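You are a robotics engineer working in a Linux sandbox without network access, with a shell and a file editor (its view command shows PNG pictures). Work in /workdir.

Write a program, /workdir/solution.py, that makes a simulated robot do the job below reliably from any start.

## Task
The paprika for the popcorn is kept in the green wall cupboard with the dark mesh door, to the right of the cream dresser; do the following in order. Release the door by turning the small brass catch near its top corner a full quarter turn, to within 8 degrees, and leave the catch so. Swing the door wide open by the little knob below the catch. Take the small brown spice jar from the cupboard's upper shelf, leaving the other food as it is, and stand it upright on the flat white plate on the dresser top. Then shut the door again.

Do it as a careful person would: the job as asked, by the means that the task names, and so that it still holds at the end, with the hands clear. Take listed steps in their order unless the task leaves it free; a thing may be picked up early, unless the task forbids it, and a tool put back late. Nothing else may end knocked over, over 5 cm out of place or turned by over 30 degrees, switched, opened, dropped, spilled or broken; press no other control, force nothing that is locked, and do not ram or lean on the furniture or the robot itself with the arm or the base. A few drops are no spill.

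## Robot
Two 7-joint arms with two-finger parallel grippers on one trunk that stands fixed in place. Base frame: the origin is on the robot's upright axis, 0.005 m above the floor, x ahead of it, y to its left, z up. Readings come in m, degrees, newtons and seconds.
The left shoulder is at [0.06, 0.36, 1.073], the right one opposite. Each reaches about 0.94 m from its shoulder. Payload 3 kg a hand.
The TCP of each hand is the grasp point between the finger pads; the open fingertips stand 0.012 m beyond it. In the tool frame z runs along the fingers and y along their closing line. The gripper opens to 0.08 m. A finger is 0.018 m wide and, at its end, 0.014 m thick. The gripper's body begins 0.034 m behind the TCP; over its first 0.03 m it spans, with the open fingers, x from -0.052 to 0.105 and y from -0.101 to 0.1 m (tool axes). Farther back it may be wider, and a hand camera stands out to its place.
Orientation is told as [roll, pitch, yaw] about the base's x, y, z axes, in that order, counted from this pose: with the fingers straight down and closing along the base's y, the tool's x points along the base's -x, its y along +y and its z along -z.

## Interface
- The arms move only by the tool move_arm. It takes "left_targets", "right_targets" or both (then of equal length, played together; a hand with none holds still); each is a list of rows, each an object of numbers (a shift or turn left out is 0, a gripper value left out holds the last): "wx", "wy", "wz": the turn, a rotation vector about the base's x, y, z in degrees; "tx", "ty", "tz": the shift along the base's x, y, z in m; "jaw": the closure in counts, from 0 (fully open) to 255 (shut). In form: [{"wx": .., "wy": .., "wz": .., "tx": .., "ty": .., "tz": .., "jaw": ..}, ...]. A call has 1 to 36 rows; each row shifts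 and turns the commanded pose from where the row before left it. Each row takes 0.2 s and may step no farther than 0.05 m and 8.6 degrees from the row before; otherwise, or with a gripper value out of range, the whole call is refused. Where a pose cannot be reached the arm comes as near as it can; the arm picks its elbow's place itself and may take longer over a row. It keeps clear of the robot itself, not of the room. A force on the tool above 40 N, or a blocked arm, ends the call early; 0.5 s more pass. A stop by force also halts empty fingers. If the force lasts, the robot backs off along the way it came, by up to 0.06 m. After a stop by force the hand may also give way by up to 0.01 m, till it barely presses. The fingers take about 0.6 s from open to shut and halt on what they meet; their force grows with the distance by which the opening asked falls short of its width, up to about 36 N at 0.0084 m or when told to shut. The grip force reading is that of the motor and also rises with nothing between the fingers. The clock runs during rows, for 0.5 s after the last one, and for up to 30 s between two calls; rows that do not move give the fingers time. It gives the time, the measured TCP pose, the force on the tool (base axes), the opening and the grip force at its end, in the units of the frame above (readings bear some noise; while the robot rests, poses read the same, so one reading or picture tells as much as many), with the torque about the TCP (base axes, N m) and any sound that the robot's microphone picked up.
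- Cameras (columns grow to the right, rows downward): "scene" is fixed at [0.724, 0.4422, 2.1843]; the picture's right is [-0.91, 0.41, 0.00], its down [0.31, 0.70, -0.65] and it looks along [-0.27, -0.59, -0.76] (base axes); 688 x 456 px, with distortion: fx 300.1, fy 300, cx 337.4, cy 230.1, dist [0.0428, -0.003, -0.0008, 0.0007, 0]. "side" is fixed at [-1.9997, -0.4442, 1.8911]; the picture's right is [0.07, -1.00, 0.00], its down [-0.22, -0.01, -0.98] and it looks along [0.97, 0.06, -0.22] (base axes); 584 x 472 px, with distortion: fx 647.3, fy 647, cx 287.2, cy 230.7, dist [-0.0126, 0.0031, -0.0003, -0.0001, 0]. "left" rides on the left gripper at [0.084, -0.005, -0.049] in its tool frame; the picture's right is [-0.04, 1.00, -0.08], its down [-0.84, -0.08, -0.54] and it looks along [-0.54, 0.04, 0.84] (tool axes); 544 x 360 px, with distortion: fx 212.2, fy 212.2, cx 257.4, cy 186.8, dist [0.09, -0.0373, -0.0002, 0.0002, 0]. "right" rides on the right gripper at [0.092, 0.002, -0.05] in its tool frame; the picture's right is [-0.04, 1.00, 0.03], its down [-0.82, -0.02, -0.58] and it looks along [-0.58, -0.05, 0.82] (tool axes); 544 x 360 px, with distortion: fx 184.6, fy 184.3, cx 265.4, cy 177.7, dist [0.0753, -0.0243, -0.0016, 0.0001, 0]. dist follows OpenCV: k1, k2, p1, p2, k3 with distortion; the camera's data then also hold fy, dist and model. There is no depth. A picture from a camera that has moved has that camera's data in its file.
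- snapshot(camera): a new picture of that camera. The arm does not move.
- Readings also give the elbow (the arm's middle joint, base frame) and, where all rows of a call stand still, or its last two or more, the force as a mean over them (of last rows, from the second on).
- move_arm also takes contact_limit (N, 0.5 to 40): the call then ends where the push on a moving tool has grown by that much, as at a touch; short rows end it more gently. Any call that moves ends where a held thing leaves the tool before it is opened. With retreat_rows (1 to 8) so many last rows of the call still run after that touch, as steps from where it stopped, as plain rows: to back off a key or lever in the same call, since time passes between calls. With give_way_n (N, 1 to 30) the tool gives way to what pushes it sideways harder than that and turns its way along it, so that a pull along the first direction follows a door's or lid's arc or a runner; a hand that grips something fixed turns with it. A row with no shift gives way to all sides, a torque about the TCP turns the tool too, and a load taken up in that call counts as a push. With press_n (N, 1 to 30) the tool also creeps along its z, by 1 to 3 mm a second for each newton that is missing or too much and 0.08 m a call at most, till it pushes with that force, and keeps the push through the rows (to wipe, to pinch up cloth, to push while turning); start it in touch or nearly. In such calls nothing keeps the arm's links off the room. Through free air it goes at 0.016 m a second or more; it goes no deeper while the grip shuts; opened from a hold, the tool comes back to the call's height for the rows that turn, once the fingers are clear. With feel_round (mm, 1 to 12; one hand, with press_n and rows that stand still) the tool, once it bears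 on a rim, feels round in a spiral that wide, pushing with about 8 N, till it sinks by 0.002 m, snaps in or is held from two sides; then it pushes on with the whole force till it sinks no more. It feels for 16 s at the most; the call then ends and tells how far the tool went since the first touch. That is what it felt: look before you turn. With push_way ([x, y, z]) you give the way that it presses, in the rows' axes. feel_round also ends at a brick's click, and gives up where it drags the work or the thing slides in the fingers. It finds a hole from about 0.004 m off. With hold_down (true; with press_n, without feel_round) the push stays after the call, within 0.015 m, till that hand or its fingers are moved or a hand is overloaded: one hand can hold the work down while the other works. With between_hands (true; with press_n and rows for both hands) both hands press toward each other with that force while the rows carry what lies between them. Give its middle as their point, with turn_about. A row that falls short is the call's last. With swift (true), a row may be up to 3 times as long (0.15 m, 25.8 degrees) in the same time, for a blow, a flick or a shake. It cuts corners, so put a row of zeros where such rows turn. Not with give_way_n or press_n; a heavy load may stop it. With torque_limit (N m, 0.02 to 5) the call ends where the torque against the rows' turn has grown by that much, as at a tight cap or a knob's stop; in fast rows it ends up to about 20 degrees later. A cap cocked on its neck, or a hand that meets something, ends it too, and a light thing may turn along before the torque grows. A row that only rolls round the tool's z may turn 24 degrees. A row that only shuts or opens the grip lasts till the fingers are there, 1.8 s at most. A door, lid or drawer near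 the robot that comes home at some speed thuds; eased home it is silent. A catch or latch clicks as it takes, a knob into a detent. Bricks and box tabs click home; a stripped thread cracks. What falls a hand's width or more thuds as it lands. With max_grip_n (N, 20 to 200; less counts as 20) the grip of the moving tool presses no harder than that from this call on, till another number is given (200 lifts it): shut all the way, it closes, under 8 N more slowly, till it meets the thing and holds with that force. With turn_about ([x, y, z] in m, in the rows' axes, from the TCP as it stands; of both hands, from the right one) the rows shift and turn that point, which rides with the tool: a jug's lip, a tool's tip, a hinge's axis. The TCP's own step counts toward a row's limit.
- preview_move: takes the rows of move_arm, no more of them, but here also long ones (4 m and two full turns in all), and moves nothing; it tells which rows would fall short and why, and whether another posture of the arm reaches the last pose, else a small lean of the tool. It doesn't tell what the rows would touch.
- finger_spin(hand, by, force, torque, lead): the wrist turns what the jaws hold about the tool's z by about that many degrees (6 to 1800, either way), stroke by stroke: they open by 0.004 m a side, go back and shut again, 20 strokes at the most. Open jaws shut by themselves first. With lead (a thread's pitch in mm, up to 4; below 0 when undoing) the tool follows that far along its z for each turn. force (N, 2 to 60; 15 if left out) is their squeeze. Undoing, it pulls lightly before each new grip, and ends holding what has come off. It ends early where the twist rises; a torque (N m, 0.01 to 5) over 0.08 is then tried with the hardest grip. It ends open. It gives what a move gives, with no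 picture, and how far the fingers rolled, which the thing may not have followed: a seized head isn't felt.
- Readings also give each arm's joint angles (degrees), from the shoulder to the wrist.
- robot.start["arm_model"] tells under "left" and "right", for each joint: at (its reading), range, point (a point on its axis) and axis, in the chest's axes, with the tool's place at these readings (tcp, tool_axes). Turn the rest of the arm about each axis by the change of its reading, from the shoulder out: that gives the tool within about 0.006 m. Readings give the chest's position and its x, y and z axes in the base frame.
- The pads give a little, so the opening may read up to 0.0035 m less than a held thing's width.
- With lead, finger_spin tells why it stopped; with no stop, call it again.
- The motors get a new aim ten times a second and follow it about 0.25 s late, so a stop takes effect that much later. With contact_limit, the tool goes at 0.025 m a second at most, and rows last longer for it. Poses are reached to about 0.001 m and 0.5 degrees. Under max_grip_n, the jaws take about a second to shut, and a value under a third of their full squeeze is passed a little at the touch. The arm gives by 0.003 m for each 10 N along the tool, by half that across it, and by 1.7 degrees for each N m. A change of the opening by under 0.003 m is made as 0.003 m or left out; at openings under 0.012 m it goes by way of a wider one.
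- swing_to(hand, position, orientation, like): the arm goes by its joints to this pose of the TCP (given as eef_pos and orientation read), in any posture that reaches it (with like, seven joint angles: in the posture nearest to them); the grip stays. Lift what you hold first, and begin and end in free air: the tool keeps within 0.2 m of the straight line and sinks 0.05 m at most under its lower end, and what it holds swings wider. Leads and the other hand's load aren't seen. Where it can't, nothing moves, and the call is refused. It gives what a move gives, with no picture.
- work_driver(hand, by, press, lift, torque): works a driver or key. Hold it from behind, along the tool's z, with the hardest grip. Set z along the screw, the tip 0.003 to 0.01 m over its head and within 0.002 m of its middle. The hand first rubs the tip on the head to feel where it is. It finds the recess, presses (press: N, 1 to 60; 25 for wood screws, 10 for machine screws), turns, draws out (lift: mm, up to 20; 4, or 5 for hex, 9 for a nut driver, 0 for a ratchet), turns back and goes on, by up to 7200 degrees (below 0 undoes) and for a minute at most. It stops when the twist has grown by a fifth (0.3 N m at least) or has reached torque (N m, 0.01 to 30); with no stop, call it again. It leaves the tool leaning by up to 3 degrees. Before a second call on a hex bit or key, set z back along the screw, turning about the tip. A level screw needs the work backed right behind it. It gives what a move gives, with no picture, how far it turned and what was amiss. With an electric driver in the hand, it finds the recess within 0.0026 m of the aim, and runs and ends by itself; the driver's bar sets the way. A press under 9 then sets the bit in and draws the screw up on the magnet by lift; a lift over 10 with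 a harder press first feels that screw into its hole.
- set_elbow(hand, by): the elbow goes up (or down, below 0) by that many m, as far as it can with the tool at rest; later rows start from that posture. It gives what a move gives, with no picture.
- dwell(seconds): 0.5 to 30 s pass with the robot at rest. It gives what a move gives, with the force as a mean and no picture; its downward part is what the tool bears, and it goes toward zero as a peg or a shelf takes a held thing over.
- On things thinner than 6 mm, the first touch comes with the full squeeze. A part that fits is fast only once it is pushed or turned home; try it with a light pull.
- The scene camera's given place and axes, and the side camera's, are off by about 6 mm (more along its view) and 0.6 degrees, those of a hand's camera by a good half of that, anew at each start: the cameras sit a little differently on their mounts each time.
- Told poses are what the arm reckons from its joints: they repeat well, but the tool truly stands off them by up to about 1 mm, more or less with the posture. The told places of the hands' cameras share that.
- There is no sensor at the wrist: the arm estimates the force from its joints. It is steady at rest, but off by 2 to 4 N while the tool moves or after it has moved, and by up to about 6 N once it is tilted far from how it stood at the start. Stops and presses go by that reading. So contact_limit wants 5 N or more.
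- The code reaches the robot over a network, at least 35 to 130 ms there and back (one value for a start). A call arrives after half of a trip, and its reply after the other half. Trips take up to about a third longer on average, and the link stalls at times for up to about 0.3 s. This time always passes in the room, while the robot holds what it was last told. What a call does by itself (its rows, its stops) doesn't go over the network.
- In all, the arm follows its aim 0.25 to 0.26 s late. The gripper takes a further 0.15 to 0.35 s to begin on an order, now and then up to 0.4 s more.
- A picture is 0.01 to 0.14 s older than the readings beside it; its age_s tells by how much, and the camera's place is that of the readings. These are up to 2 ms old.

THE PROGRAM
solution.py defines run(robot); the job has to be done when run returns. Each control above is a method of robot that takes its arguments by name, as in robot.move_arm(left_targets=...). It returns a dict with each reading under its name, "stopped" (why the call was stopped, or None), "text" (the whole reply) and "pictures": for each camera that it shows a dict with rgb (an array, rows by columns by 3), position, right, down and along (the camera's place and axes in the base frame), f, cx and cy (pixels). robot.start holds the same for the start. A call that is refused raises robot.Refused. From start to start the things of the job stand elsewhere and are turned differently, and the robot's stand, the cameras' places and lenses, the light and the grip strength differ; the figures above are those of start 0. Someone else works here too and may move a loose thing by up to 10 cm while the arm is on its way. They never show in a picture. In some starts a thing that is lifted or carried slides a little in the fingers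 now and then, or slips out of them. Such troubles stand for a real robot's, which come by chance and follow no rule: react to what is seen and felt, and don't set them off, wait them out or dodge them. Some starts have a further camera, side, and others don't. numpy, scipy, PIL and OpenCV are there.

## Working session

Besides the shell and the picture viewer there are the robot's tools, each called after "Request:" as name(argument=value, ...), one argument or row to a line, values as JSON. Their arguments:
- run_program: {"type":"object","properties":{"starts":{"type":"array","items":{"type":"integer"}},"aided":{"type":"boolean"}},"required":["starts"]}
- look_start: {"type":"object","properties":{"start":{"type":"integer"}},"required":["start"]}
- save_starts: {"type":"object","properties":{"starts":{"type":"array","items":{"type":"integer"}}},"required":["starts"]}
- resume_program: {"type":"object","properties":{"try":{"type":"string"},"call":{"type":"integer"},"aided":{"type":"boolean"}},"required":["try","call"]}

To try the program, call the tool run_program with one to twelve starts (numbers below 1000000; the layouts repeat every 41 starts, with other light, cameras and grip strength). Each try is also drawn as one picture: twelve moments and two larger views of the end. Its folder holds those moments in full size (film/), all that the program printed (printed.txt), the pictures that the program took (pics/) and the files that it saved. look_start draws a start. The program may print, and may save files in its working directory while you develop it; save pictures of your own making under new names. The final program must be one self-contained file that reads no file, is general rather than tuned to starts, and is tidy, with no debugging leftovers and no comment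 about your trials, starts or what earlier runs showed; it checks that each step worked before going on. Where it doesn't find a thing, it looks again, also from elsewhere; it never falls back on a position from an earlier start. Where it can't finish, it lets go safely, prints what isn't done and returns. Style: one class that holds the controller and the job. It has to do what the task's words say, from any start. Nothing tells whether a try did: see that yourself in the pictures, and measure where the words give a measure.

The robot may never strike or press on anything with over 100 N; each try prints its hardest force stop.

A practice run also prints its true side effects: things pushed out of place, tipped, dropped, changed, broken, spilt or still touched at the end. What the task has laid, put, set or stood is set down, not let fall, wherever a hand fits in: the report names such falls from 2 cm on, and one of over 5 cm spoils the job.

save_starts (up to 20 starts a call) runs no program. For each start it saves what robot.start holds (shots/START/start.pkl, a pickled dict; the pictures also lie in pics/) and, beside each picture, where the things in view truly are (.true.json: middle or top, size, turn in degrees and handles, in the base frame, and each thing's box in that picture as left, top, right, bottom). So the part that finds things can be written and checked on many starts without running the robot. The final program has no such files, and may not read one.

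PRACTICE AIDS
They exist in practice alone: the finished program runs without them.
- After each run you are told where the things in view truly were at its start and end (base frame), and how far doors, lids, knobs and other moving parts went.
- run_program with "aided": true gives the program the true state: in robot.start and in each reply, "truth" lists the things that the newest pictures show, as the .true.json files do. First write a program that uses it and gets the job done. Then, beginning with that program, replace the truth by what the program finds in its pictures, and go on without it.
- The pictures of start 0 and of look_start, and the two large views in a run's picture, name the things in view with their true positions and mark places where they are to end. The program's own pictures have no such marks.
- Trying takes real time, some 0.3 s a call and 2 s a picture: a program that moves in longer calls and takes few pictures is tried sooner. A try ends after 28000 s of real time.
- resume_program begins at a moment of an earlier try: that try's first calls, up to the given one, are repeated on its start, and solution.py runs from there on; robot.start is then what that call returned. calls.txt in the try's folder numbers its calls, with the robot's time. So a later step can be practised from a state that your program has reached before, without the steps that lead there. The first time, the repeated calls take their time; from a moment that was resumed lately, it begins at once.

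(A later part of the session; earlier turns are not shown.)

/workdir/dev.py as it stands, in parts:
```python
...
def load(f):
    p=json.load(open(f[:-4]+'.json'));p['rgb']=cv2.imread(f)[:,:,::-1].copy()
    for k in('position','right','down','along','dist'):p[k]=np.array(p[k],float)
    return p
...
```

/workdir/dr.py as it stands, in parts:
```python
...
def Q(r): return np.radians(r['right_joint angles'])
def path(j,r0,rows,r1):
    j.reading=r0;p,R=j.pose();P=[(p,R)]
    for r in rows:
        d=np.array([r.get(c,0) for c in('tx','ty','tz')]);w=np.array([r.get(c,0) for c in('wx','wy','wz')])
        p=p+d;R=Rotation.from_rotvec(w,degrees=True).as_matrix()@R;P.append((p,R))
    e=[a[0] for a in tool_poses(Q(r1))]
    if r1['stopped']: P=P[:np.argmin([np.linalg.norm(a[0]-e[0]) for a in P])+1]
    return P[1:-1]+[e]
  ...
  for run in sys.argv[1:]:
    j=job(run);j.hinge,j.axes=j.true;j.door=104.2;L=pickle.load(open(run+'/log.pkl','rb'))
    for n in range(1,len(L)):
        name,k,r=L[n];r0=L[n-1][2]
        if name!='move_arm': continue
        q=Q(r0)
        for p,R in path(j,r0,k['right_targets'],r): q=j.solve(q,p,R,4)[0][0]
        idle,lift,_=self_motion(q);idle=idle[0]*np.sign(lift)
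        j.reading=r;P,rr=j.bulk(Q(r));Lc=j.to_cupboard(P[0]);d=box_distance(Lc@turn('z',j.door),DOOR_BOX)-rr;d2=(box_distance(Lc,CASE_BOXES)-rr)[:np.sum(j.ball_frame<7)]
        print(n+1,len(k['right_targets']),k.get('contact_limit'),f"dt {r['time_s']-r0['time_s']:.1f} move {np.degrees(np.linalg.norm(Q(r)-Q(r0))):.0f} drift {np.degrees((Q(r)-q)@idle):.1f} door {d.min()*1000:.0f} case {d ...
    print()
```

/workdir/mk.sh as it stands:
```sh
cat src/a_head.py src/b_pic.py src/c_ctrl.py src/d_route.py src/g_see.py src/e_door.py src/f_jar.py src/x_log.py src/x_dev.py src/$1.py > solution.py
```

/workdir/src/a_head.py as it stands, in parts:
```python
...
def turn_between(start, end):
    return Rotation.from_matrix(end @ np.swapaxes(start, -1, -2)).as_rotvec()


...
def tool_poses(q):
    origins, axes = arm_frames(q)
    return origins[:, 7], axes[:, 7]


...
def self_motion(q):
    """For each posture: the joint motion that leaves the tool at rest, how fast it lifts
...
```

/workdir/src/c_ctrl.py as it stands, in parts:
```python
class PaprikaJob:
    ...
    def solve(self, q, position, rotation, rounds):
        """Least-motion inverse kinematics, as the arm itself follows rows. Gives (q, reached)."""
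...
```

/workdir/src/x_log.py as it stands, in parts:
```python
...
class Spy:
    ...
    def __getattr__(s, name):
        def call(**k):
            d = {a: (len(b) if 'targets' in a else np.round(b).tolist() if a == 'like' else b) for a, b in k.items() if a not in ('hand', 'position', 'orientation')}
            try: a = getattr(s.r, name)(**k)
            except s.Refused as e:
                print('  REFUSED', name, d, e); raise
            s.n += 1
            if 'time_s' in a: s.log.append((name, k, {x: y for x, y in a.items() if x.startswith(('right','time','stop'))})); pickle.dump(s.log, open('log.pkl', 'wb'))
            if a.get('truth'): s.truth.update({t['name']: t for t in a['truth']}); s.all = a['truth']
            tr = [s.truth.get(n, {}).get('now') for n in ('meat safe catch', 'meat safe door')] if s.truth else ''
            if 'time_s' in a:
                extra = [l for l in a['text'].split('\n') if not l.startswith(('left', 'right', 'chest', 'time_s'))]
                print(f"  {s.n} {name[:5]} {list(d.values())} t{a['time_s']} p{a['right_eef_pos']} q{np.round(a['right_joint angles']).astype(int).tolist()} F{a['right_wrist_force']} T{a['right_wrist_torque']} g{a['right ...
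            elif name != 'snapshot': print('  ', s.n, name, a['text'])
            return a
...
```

Request:
run_program(
  starts=[4],
  aided=true,
)

```text
start 4: the program ran to its end; ended at 822 s after 520 calls; force stops 0; side effects: none; picture: runs/022_start4/film.png
truly, at the start (base frame, m): meat safe catch middle [0.612, -0.878, 1.493], turned to -0.0 degrees (shut 0.0, open 90.0); meat safe door middle [0.415, -0.885, 1.412], turned to 0.0 degrees (shut 0.0, open 105.0); spice jar middle [0.358, -0.961, 1.459], turned 2.0 degrees; enamel plate middle [0.697, -0.003, 0.863], turned -4.0 degrees; cheese wheel middle [0.354, -1.078, 1.245], turned 178.0 degrees; grater crank middle [0.744, 0.374, 0.94], turned to 0.0 degrees (shut 0.0, open 360.0); dry salami middle [0.52, -0.973, 1.441], turned 156.0 degrees; ham sandwich middle [0.521, -1.008, 1.226]; dry salami middle [0.474, -1.046, 1.441], turned 174.0 degrees; lard pot middle [1.001, 0.402, 1.43], turned -94.0 degrees
truly, at the end (base frame, m): meat safe catch middle [0.612, -0.878, 1.493], turned to -0.0 degrees (shut 0.0, open 90.0); meat safe door middle [0.415, -0.885, 1.412], turned to 0.0 degrees (shut 0.0, open 105.0); spice jar middle [0.358, -0.961, 1.459], turned 2.0 degrees; enamel plate middle [0.697, -0.003, 0.863], turned -4.0 degrees; grater crank middle [0.744, 0.374, 0.94], turned to 0.0 degrees (shut 0.0, open 360.0); lard pot middle [1.001, 0.402, 1.43], turned -94.0 degrees
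truly, parts that move: meat safe catch turns from 0 (shut) to 90 (open) degrees: -0 at the start, -0 to -0 on the way, -0 at the end; meat safe door turns from 0 (shut) to 105 (open) degrees: 0 at the start, 0 to 0 on the way, 0 at the end; grater crank turns from 0 (shut) to 360 (open) degrees: 0 at the start, 0 to 0 on the way, 0 at the end; piping drawer slides from 0 (shut) to 122 (open) mm: 0 at the start, 0 to 0 on the way, 0 at the end; mould drawer slides from 0 (shut) to 122 (open) mm: 0 at the start, 0 to 0 on the way, 0 at the end; popcorn maker switch turns from -30 (shut) to 30 (open) degrees: -30 at the start, -30 to -30 on the way, -30 at the end; dial scale pan slides from 0 (shut) to 30 (open) mm: 0 at the start, 0 to 0 on the way, 0 at the end; string drawer slides from 0 (shut) to 346 (open) mm: 0 at the start, 0 to 0 on the way, 0 at the end
```

```bash
cd /workdir && export OMP_NUM_THREADS=1 OPENBLAS_NUM_THREADS=1 && grep -c . runs/022_start4/printed.txt; grep -E 'leant|stopped|Error' runs/022_start4/printed.txt | head -3 | cut -c1-250; cat > dr2.py <<'E'
from dr import *
run='runs/022_start4';j=job(run);L=pickle.load(open(run+'/log.pkl','rb'));D=[]
for n in range(6,len(L)):
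    name,k,r=L[n];r0=L[n-1][2]
    if name!='move_arm': continue
    q=Q(r0);P=path(j,r0,k['right_targets'],r);a=[x[0] for x in tool_poses(q)]
    for p,R in P:
        w=turn_between(a[1],R)
        for t in(.25,.5,.75,1): q=j.solve(q,a[0]+t*(p-a[0]),Rotation.from_rotvec(t*w).as_matrix()@a[1],3)[0][0]
        a=p,R
    qm=(Q(r)+Q(r0))/2;idle=self_motion((q+Q(r))/2)[0][0]
    D.append(dict(q=qm,q0=Q(r0),q1=Q(r),qp=q,idle=idle,drift=(Q(r)-q)@idle,rows=len(P),dt=r['time_s']-r0['time_s'],slow='contact_limit' in k,mv=np.linalg.norm(q-Q(r0)),d=np.linalg.norm(np.subtract(r['right_eef_pos'],r0['right_eef_pos']))))
pickle.dump(D,open('drift.pkl','wb'))
im=np.full((500,1500,3),255,np.uint8)
for d in D:
    m=np.minimum(d['q']-j.low,j.high-d['q']);k=m.argmin();s=np.sign((j.low+j.high)[k]/2-d['q'][k])*d['idle'][k]
    y=np.degrees(d['drift']*np.sign(s));cv2.putText(im,str(k+1),(int(np.degrees(m[k])*12)+750*d['slow'],int(380-y*20)),0,.3+.5*abs(s),(0,0,int(255*min(1,abs(s)*1.5))))
for x in range(0,61,10):
    for o in(0,750): cv2.line(im,(x*12+o,0),(x*12+o,500),(200,200,200))
for y in(-5,0,5,10,15): cv2.line(im,(0,380-y*20),(1500,380-y*20),(200,200,200))
cv2.imwrite('v/a.png',im)
E
python dr2.py
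```

```text
519
```

View /workdir/v/a.png

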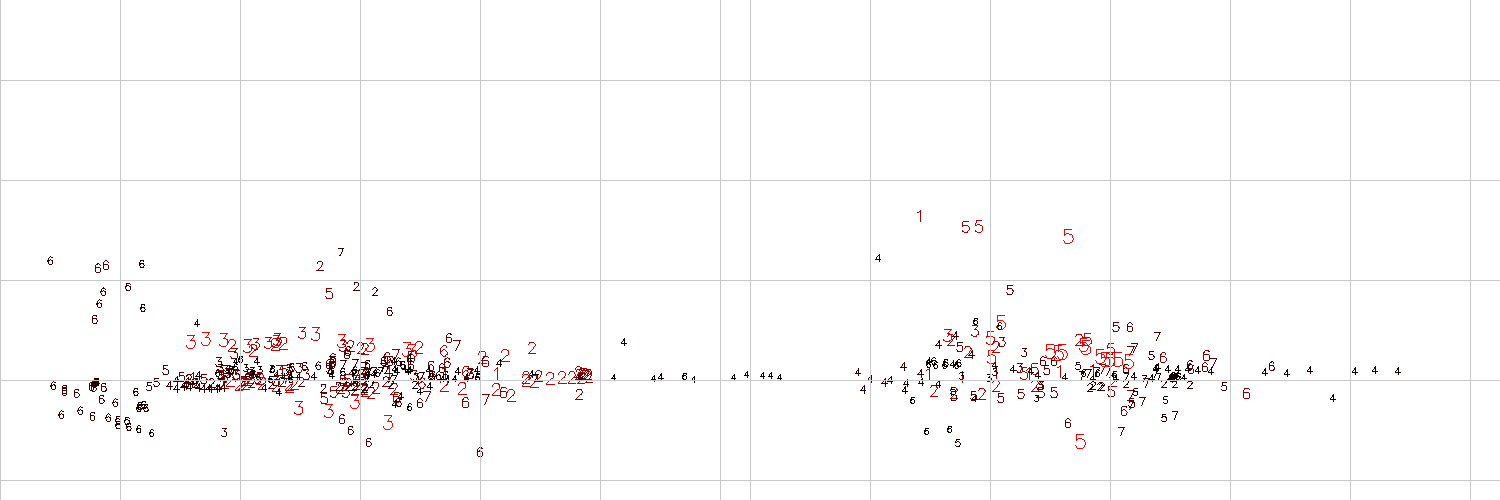

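```bash
cd /workdir && sh mk.sh x_t6 && wc -l src/*.py && cat src/a_head.py src/b_pic.py
```

```text
  225 src/a_head.py
  132 src/b_pic.py
  214 src/c_ctrl.py
  152 src/d_route.py
  133 src/e_door.py
  270 src/f_jar.py
  249 src/g_see.py
   21 src/x_dev.py
   23 src/x_log.py
   17 src/x_t1.py
   30 src/x_t2.py
   10 src/x_t3.py
   22 src/x_t4.py
   31 src/x_t5.py
    2 src/x_t6.py
   21 src/x_t7.py
   15 src/x_t8.py
   13 src/x_t9.py
    4 src/z_run.py
 1584 total
"""Fetch the spice jar from the mesh-door wall cupboard and stand it on the plate.

The right arm does the job and its hand camera finds the things. The open door stands
just in front of the shoulder, so every move is checked on a model of the whole arm.

Cupboard frame: origin at the foot of the door's hinge, x along the shut door, y out
into the room, z up. Lengths are in m, joint angles in rad, other angles in degrees.
"""
import cv2
import numpy as np
from scipy import ndimage, optimize, special
from scipy.spatial.transform import Rotation

# The arm: (offset, length, twist sign) per joint, and how readings map to these angles.
SHOULDER = np.array([0.06, -0.36, 1.073])
LINKS = [(0, 0, 0), (0, 0, -1), (0, .316, 1), (.0825, 0, 1), (-.0825, .384, -1), (0, 0, 1), (.088, 0, 1)]
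JOINT_SIGN = np.array([1, 1, 1, -1, 1, -1, 1.0])
JOINT_ZERO = np.radians([0, 0, 0, 0, 0, 180, 180])
JOINT_REACH = np.array([.6, .6, .45, .45, .22, .24, .12])    # m of sweep for each rad
TOOL_LENGTH = 0.207
ELBOW_SLACK = 0.004                                          # set_elbow stops this far short
MOUNT_PLAY = np.array([.004, .004, .005, .006, .006, .006])  # how far the hand's camera may sit off
FINGERS_DOWN = np.diag([-1.0, 1.0, -1.0])
UP = np.array([0, 0, 1.0])
RED, YELLOW = np.array([1, -1, 0.0]), np.array([1, 0, -1.0])  # hues, as mixes of the colours' logarithms

# The arm's bulk as capsules: (frame, one end, other end, radius). Frame 7 is the tool's.
BULK = [
    (0, (0, 0, 0), (0, -.078, 0), .057), (0, (0, -.02, -.07), (0, 0, -.16), .07),
    (1, (0, 0, .01), (0, -.18, 0), .056), (1, (0, 0, .08), (0, -.15, .012), .057),
    (2, (0, 0, -.11), (0, 0, -.07), .056), (2, (.02, .003, -.055), (.0825, .01, 0), .056),
    (2, (.02, .016, -.075), (.0825, .062, 0), .056),
    (3, (0, 0, .01), (-.0625, .055, .003), .056), (3, (0, 0, .062), (-.0625, .078, .016), .056),
    (3, (-.0825, .07, 0), (-.0825, .11, 0), .056),
    (4, (0, 0, -.245), (0, 0, -.215), .056), (4, (0, .025, -.2), (0, .045, -.18), .048),
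    (4, (.012, .07, -.15), (.016, .098, -.03), .029), (4, (-.012, .07, -.15), (-.016, .098, -.03), .029),
    (4, (0, .055, 0), (0, .083, 0), .051),
    (5, (0, 0, -.025), (0, 0, .01), .049), (5, (.03, 0, .01), (.06, 0, .008), .048),
    (5, (.045, .022, 0), (.045, .022, 0), .045), (5, (.088, .044, 0), (.088, -.07, 0), .045),
    (7, (0, -.04, -.125), (0, -.072, -.123), .026),
    (7, (-.009, -.089, -.046), (-.009, .089, -.046), .013), (7, (.009, -.089, -.046), (.009, .089, -.046), .013),
    (7, (0, -.04, -.08), (0, .04, -.08), .028),
    (7, (0, -.092, -.06), (0, -.093, -.094), .012), (7, (0, .092, -.06), (0, .093, -.094), .012),
    (7, (0, -.062, -.076), (0, -.082, -.08), .024), (7, (0, .062, -.076), (0, .08, -.08), .024),
    (7, (-.041, -.011, -.055), (-.041, .011, -.055), .013), (7, (-.041, -.011, -.071), (-.041, .011, -.071), .013),
    (7, (.04, 0, -.09), (.065, 0, -.078), .01), (7, (.09, -.008, -.065), (.09, .008, -.065), .019),
]
# One shut finger as balls (x, y, z, radius) in the tool frame.
FINGER = np.array([[-.003, .008, .005, .009], [.003, .008, .005, .009], [0, .009, -.006, .01],
                   [0, .012, -.018, .012], [0, .015, -.03, .014]])

# The robot's own stand, mast, head and left arm, as boxes in the base frame.
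ROBOT_BOXES = np.array([
    [[-.26, -.52, .00], [.18, .52, .75]], [[-.22, -.04, .70], [-.14, .04, 1.6]],
    [[-.23, -.14, 1.47], [-.05, .07, 1.62]], [[-.02, .23, .70], [.20, .49, 1.52]],
    [[.20, .23, 1.29], [.63, .49, 1.60]]])

# Until the cupboard is found, the arm keeps out of this space ahead and to the right.
UNSEEN_BOXES = np.array([[[-1, -2, 0], [2, -.66, 3]], [[.72, -2, 0], [2, 2, 3]], [[.35, -2, 0], [2, 2, 1.12]]])

# The cupboard and its fittings, in the cupboard frame.
DOOR_WIDTH, DOOR_HEIGHT, DOOR_THICK = 0.392, 0.44, 0.018
DOOR_WIDE = 104.5
KNOB = np.array([0.372, 0.021, 0.12])
KNOB_BACK = 0.05
CATCH = np.array([0.407, 0.021, 0.30])
CATCH_DONE = 83
SHELF_TOP = 0.228
DOOR_BOX = np.array([[[0, -DOOR_THICK, 0], [DOOR_WIDTH, 0, DOOR_HEIGHT]]])
KNOB_BOX = np.array([[[.36, 0, .108], [.384, .027, .132]]])
CATCH_BOX = np.array([[[.395, -.02, .29], [.42, .032, .346]]])
CASE_BOXES = np.array([
    [[-.002, -.045, 0], [.024, -.02, .44]], [[-.002, -.32, 0], [.011, -.02, .44]],
    [[.39, -.045, 0], [.42, -.02, .44]], [[.404, -.32, 0], [.42, -.02, .44]],
    [[0, -.32, .423], [.42, -.02, .442]], [[0, -.32, -.002], [.42, -.02, SHELF_TOP]],
    [[-2, -.6, -1.3], [1, -.29, 2]]])
# Edges as (start, end, way into the green): the shut door's outline, its mesh's, and the post beside it.
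DOOR_EDGES = np.array([
    [[-.0007, -.001, .02], [-.0007, -.001, .42], [1, 0, 0]], [[.02, -.001, .001], [.37, -.001, .001], [0, 0, 1]],
    [[.02, -.001, .4395], [.37, -.001, .4395], [0, 0, -1]], [[.392, -.001, .02], [.392, -.001, .42], [-1, 0, 0]]])
MESH_EDGES = np.array([
    [[.037, 0, .05], [.037, 0, .39], [-1, 0, 0]], [[.355, 0, .05], [.355, 0, .39], [1, 0, 0]],
    [[.05, 0, .037], [.342, 0, .037], [0, 0, -1]], [[.05, 0, .403], [.342, 0, .403], [0, 0, 1]]])
POST_EDGE = np.array([[.4193, -.021, .02], [.4193, -.021, .42], [-1, 0, 0]])
# The sides and the end of the catch's bar, on its front face, from the middle of the catch.
CATCH_EDGES = np.array([
    [[-.022, -.01, .0078], [-.043, -.01, .0078], [0, 0, -1]], [[-.022, -.01, -.0078], [-.043, -.01, -.0078], [0, 0, 1]],
    [[-.0462, -.01, -.006], [-.0462, -.01, .006], [1, 0, 0]]])
CATCH_THICK = 0.008
SHELF_CELL = 0.005
SHELF_GRID = np.mgrid[0:83, 0:59].transpose(1, 2, 0) * [SHELF_CELL, -SHELF_CELL]
FOOD_RADIUS = 0.023
JAR_RADII, JAR_HEIGHT = np.array([0.018, 0.024]), 3.7       # the height is in radii
PLATE_RANGE = [0.28, 0.66, -0.323, 0.108], [0.68, 1.05, -0.317, 0.119]    # the rim's middle and radius
PLATE_DEPTH = 0.016
JAR_MATCH = 0.5
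SHELF_RANGE = [0.02, -0.28], [0.4, -0.025]

# Places for the hand's camera, as (eye, target): the first ones in the base frame, the rest in the cupboard's.
DRAWN_IN = np.array([0.25, -0.53, 1.3])
WALL_VIEWS = np.array([[[.46, -.34, 1.44], [.46, -.8, 1.36]], [[.36, -.26, 1.5], [.38, -.8, 1.36]],
                       [[.56, -.26, 1.4], [.56, -.8, 1.34]], [[.46, -.42, 1.44], [.46, -.8, 1.38]]])
DOOR_VIEW = np.array([[.12, .28, .38], [.24, 0, .18]])
SWING_VIEWS = np.array([[[.2, .55, .25], [.25, .1, .15]], [[-.2, .45, .55], [.05, .3, .2]], [[.05, .65, .3], [.1, .2, .15]]])
SHELF_VIEWS = np.array([[[.3, .15, .39], [.22, -.15, .22]], [[.16, .14, .39], [.16, -.15, .22]],
                        [[.24, .08, .39], [.18, -.17, .22]], [[.13, .09, .37], [.2, -.17, .22]],
                        [[.27, .2, .37], [.2, -.15, .22]]])
CATCH_VIEW = np.array([[.36, .19, .33], [.39, 0, .25]])

# Space that the arm keeps out of, in the cupboard frame: wall shelves, the dresser and
# what stands on it, the worktop, the window shutter and the sideboard.
ROOM_BOXES = np.array([
    [[.575, .06, .07], [.9, 2, .30]], [[.565, .06, .43], [.9, 2, .75]], [[.77, -.4, -1.3], [.9, 2, 2]],
    [[.28, .13, -1.3], [.9, 1.05, -.338]], [[.15, 1.04, -1.3], [.9, 2, -.29]],
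    [[.38, .19, -.4], [.64, .45, -.125]], [[.32, .45, -.4], [.52, .655, -.26]],
    [[.545, .45, -.4], [.76, .88, -.06]], [[-.55, -.3, .04], [-.04, .03, .9]],
    [[-1.5, -.3, -1.3], [-.02, .2, -.2]], [[-1.5, -.3, -.3], [-.55, .15, .06]]])


def unit(v):
    v = np.asarray(v, float)
    return v / np.linalg.norm(v, axis=-1, keepdims=True)


def turn(axis, degrees):
    """Rotation matrix about 'x', 'y' or 'z'; a stack of them for an array of angles."""
    vector = np.asarray(degrees, float)[..., None] * np.eye(3)["xyz".index(axis)]
    return Rotation.from_rotvec(vector, degrees=True).as_matrix()


def axes_of(z, x):
    """Orthonormal axes with this z, and x as near to the given one as can be."""
    y, z = np.broadcast_arrays(unit(np.cross(z, x)), unit(z))
    return np.stack([np.cross(y, z), y, z], -1)


def turn_between(start, end):
    return Rotation.from_matrix(end @ np.swapaxes(start, -1, -2)).as_rotvec()


def box_distance(points, boxes):
    """Signed distance from each point to the nearest of some axis-aligned boxes."""
    x, y, z = (np.ascontiguousarray(points[..., k]) for k in range(3))
    nearest = np.full(x.shape, np.inf)
    for middle, half in zip(boxes.mean(1), (boxes[:, 1] - boxes[:, 0]) / 2):
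        a, b, c = (np.abs(v - m) - h for v, m, h in zip((x, y, z), middle, half))
        outside = np.sqrt(np.maximum(a, 0) ** 2 + np.maximum(b, 0) ** 2 + np.maximum(c, 0) ** 2)
        nearest = np.minimum(nearest, outside + np.minimum(np.maximum(np.maximum(a, b), c), 0))
    return nearest


def arm_frames(q):
    """Origins (n, 8, 3) and axes (n, 8, 3, 3) of the seven joints and the tool."""
    q = np.atleast_2d(q) * JOINT_SIGN + JOINT_ZERO
    origins, axes = np.empty((len(q), 8, 3)), np.empty((len(q), 8, 3, 3))
    point, (x, y, z) = SHOULDER, np.eye(3)
    for k, (offset, length, twist) in enumerate(LINKS):
        if twist:
            y, z = twist * z, -twist * y
        point = point + offset * x + length * z
        cos, sin = np.cos(q[:, k:k + 1]), np.sin(q[:, k:k + 1])
        x, y = cos * x + sin * y, cos * y - sin * x
        origins[:, k], axes[:, k, :, 0], axes[:, k, :, 1], axes[:, k, :, 2] = point, x, y, z
    origins[:, 7], axes[:, 7] = point + TOOL_LENGTH * z, axes[:, 6]
    return origins, axes


def tool_poses(q):
    origins, axes = arm_frames(q)
    return origins[:, 7], axes[:, 7]


def jacobian(origins, axes):
    joints = axes[:, :7, :, 2] * JOINT_SIGN[:, None]
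    return np.concatenate([np.cross(joints, origins[:, 7:] - origins[:, :7]), joints], 2).transpose(0, 2, 1)


def self_motion(q):
    """For each posture: the joint motion that leaves the tool at rest, how fast it lifts
    the elbow, and how far the arm is from a singularity."""
    origins, axes = arm_frames(q)
    _, gains, directions = np.linalg.svd(jacobian(origins, axes))
    lift = np.cross(axes[:, :3, :, 2], origins[:, 3:4] - origins[:, :3])[..., 2]
    return directions[:, -1], (lift * directions[:, -1, :3]).sum(1), gains[:, -1]


def sweep(change):
    """About how far the arm's parts move for a change of the joints."""
    return np.linalg.norm(change * JOINT_REACH, axis=-1)


def chain_of_balls(start, end, radius):
    """Rows of (x, y, z, radius) that fill a capsule."""
    count = int(np.ceil(np.linalg.norm(np.subtract(end, start)) / np.sqrt(0.02 * radius))) + 1
    return np.c_[np.linspace(start, end, count), np.full(count, radius)]


def cylinder_distance(points, jar):
    """Signed distance from points to a jar (x, y, radius, height) that stands on the shelf."""
    aside = np.linalg.norm(points[..., :2] - jar[:2], axis=-1) - jar[2]
    above = points[..., 2] - SHELF_TOP - jar[3]
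    return np.hypot(np.maximum(aside, 0), np.maximum(above, 0)) + np.minimum(np.maximum(aside, above), 0)


def least(terms, count, bound):
    """Minimise the first column of terms(rows of unknowns) from zero on, keeping the others positive."""
    def slopes(x):
        key = x.tobytes()
        if key not in known:
            values = terms(np.vstack([x, x + 1e-5 * np.eye(count)]))
            known[key] = values[0], (values[1:] - values[0]).T / 1e-5
        return known[key]

    known = {}
    rule = {"type": "ineq", "fun": lambda x: slopes(x)[0][1:], "jac": lambda x: slopes(x)[1][1:]}
    optimize.minimize(lambda x: 10 * slopes(x)[0][0], np.zeros(count), jac=lambda x: 10 * slopes(x)[1][0],
                      method="SLSQP", bounds=[(-bound, bound)] * count, constraints=rule,
                      options={"maxiter": 60, "ftol": 2e-5})
    best = min(known, key=lambda key: known[key][0][0] - 5 * min(0, known[key][0][1:].min()))
    return np.frombuffer(best), known[best][0][0] if known[best][0][1:].min() > -1e-3 else np.inf


def crowding(distances):
    """A smooth stand-in for minus the least of each row of distances."""
    return 0.003 * special.logsumexp(-distances / 0.003, axis=1)


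# A view is a picture's dict with its colours as floats and its camera's axes as a matrix.

def project(view, points):
    """Pixels of base-frame points, and whether each lies in the picture."""
    local = (points - view["position"]) @ view["axes"]
    x, y = np.moveaxis(local[..., :2] / np.maximum(local[..., 2:], 1e-4), -1, 0)
    k1, k2, p1, p2, k3 = view["dist"]
    r = x * x + y * y
    bulge = 1 + r * (k1 + r * (k2 + r * k3))
    u = view["cx"] + view["f"] * (x * bulge + 2 * p1 * x * y + p2 * (r + 2 * x * x))
    v = view["cy"] + view["fy"] * (y * bulge + 2 * p2 * x * y + p1 * (r + 2 * y * y))
    rows, columns = view["rgb"].shape[:2]
    unfolded = (r < 12) & (1 + r * (3 * k1 + 5 * k2 * r) > 0.3)
    return np.stack([u, v], -1), unfolded & (u > 2) & (v > 2) & (u < columns - 3) & (v < rows - 3)


def past_hand(view, points):
    """Whether the camera sees each point past its own hand's fingers and palm."""
    clear = np.ones(points.shape[:-1], bool)
    if "hand" not in view:
        return clear
    position, rotation, gap = view["hand"]
    eye, local = (view["position"] - position) @ rotation, (points - position) @ rotation
    for face in (0.012, -0.012):
        share = (eye[0] - face) / np.maximum(eye[0] - local[..., 0], 1e-6)
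        _, y, z = np.moveaxis(eye + share[..., None] * (local - eye), -1, 0)
        out = np.abs(y) - gap / 2
        finger = (z < 0.016) & (out > -0.003) & (out < 0.028 - 0.6 * z)
        clear &= (share > 1) | ~(finger | (z < -0.022))
    return clear


def sample(image, pixels):
    """An image's values between its pixels."""
    u, v = (np.clip(pixels[..., k], 0, image.shape[1 - k] - 1.001) for k in (0, 1))
    column, row = u.astype(int), v.astype(int)
    u, v = (u - column)[..., None], (v - row)[..., None]
    return ((image[row, column] * (1 - u) + image[row, column + 1] * u) * (1 - v)
            + (image[row + 1, column] * (1 - u) + image[row + 1, column + 1] * u) * v)


def colours(view, points):
    """Logarithms of red, green and blue at points, and whether the camera sees each."""
    pixels, seen = project(view, points)
    return sample(view["log"], pixels), seen & past_hand(view, points)


def steps(view, outline, width):
    """The change of colour from outside an outline to inside, so many pixels each way; 0 where unseen.

    An outline is its points, its direction at each, and roughly the way out.
    """
    points, tangents, outward = outline
    rays = points - view["position"]
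    across = unit(np.cross(tangents, rays)) * np.linalg.norm(rays, axis=-1, keepdims=True) * width / view["f"]
    across *= np.sign((across * outward).sum(-1, keepdims=True))
    (inner, outer), seen = colours(view, np.array([points - across, points + across]))
    return (inner - outer) * seen.all(0)[..., None]


def soft(values, scale=0.25):
    return values / np.hypot(values, scale)


def straight_edges(edges, origin, axes):
    """The outline of a part's straight edges, for each of many turns of the part."""
    start, end, inward = np.moveaxis(edges[:, :, None], 1, 0)
    local = np.broadcast_arrays(start + np.linspace(0, 1, 20)[:, None] * (end - start), end - start, -inward)
    points, tangents, outward = np.einsum("nij,okj->onki", axes, np.reshape(local, (3, -1, 3)))
    return origin + points, tangents, outward


def circle(centre, first, second, angles):
    """The outline of circles, given by two radii at right angles, at these angles in rad."""
    cos, sin = np.cos(angles)[..., None], np.sin(angles)[..., None]
    outward = cos * first[..., None, :] + sin * second[..., None, :]
    tangents = cos * second[..., None, :] - sin * first[..., None, :]
    return np.array(np.broadcast_arrays(centre[..., None, :] + outward, tangents, outward))


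def jar_outlines(view, foot, axis, radius):
    """For jars with these feet, axes and radii: the outlines of the body, the lid's lower edge and its top."""
    axis, radius = np.broadcast_to(axis, foot.shape), np.reshape(radius, (-1, 1))
    aside = np.cross(axis, view["position"] - foot)
    limb = np.arccos(np.minimum(radius / np.linalg.norm(aside, axis=1, keepdims=True), 0.9))
    aside, up = unit(aside) * radius, axis * radius * JAR_HEIGHT
    front = np.cross(aside, axis)
    flanks = np.concatenate([circle(foot + level * up, 0.96 * front, 0.96 * aside, limb * [-1, 1])
                             for level in np.linspace(0.1, 0.68, 6)], 2)
    flanks[1] = axis[:, None]
    bottom = circle(foot + 0.02 * up, 0.93 * front, 0.93 * aside, limb * np.linspace(-0.8, 0.8, 7))
    collar = circle(foot + 0.8 * up, 0.89 * front, 0.89 * aside, limb * np.linspace(-0.7, 0.7, 7))
    collar[2] *= -1
    lid = circle(foot + up, 0.885 * front, 0.885 * aside, np.linspace(-3, 3, 20))
    return np.concatenate([flanks, bottom], 2), collar, lid


def jar_match(view, foot, radius):
    """How well upright jars on these feet match a view: a red body under a grey lid."""
    body, collar, lid = (steps(view, outline, 1.5) for outline in jar_outlines(view, foot, UP, radius))
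    redder = soft(np.hstack([body, collar]) @ RED)
    return (redder.mean(1) + soft(np.linalg.norm(np.hstack([body, collar, lid]), axis=2), 0.6).mean(1)) / 2


def jar_redness(view, foot, radius):
    """How much redder than their surroundings upright jars on these feet would be in a view."""
    aside = unit(np.cross(UP, view["position"] - foot)) * np.reshape(radius, (-1, 1))
    levels = [foot + np.multiply.outer(level * JAR_HEIGHT * radius, UP) for level in (0.08, 0.3, 0.5, 0.62, 0.72)]
    on = np.hstack([circle(level, np.cross(aside, UP), aside, np.linspace(-0.7, 0.7, 4))[0] for level in levels])
    off = np.stack([level + side * aside for level in levels for side in (-1.5, 1.5)], 1)
    (inner, seen), (outer, _) = colours(view, on), colours(view, off)
    return ((inner @ RED - 0.7 * (outer @ RED).mean(1, keepdims=True)) * seen).mean(1)


def find_edge(view, line, inward, reach):
    """Where the green paint ends, across a line of points, looking so many pixels each way.

    Gives the pixels found, the line's normals there, and each point's weight.
    """
    pixels, seen = project(view, line)
    along = unit(np.gradient(pixels, axis=0) + 1e-9)
    normals = along[:, ::-1] * [1, -1]
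    normals *= np.sign(((project(view, line + 0.002 * inward)[0] - pixels) * normals).sum(1))[:, None]
    offsets = np.arange(-reach, reach + 0.01, 0.1)
    across = pixels[:, None] + offsets[:, None] * normals[:, None]
    profile = np.mean([sample(view["rgb"], across + k * along[:, None]) for k in range(-3, 4)], 0) @ [-0.5, 1, 0]
    slope = ndimage.gaussian_filter1d(profile, 8, axis=1, order=1, mode="nearest")
    best = slope.argmax(1)
    seen &= past_hand(view, line) & (best > 4) & (best < len(offsets) - 5)
    return pixels + offsets[best, None] * normals, normals, seen * np.clip(slope.max(1) / 0.3, 0, 1)
```

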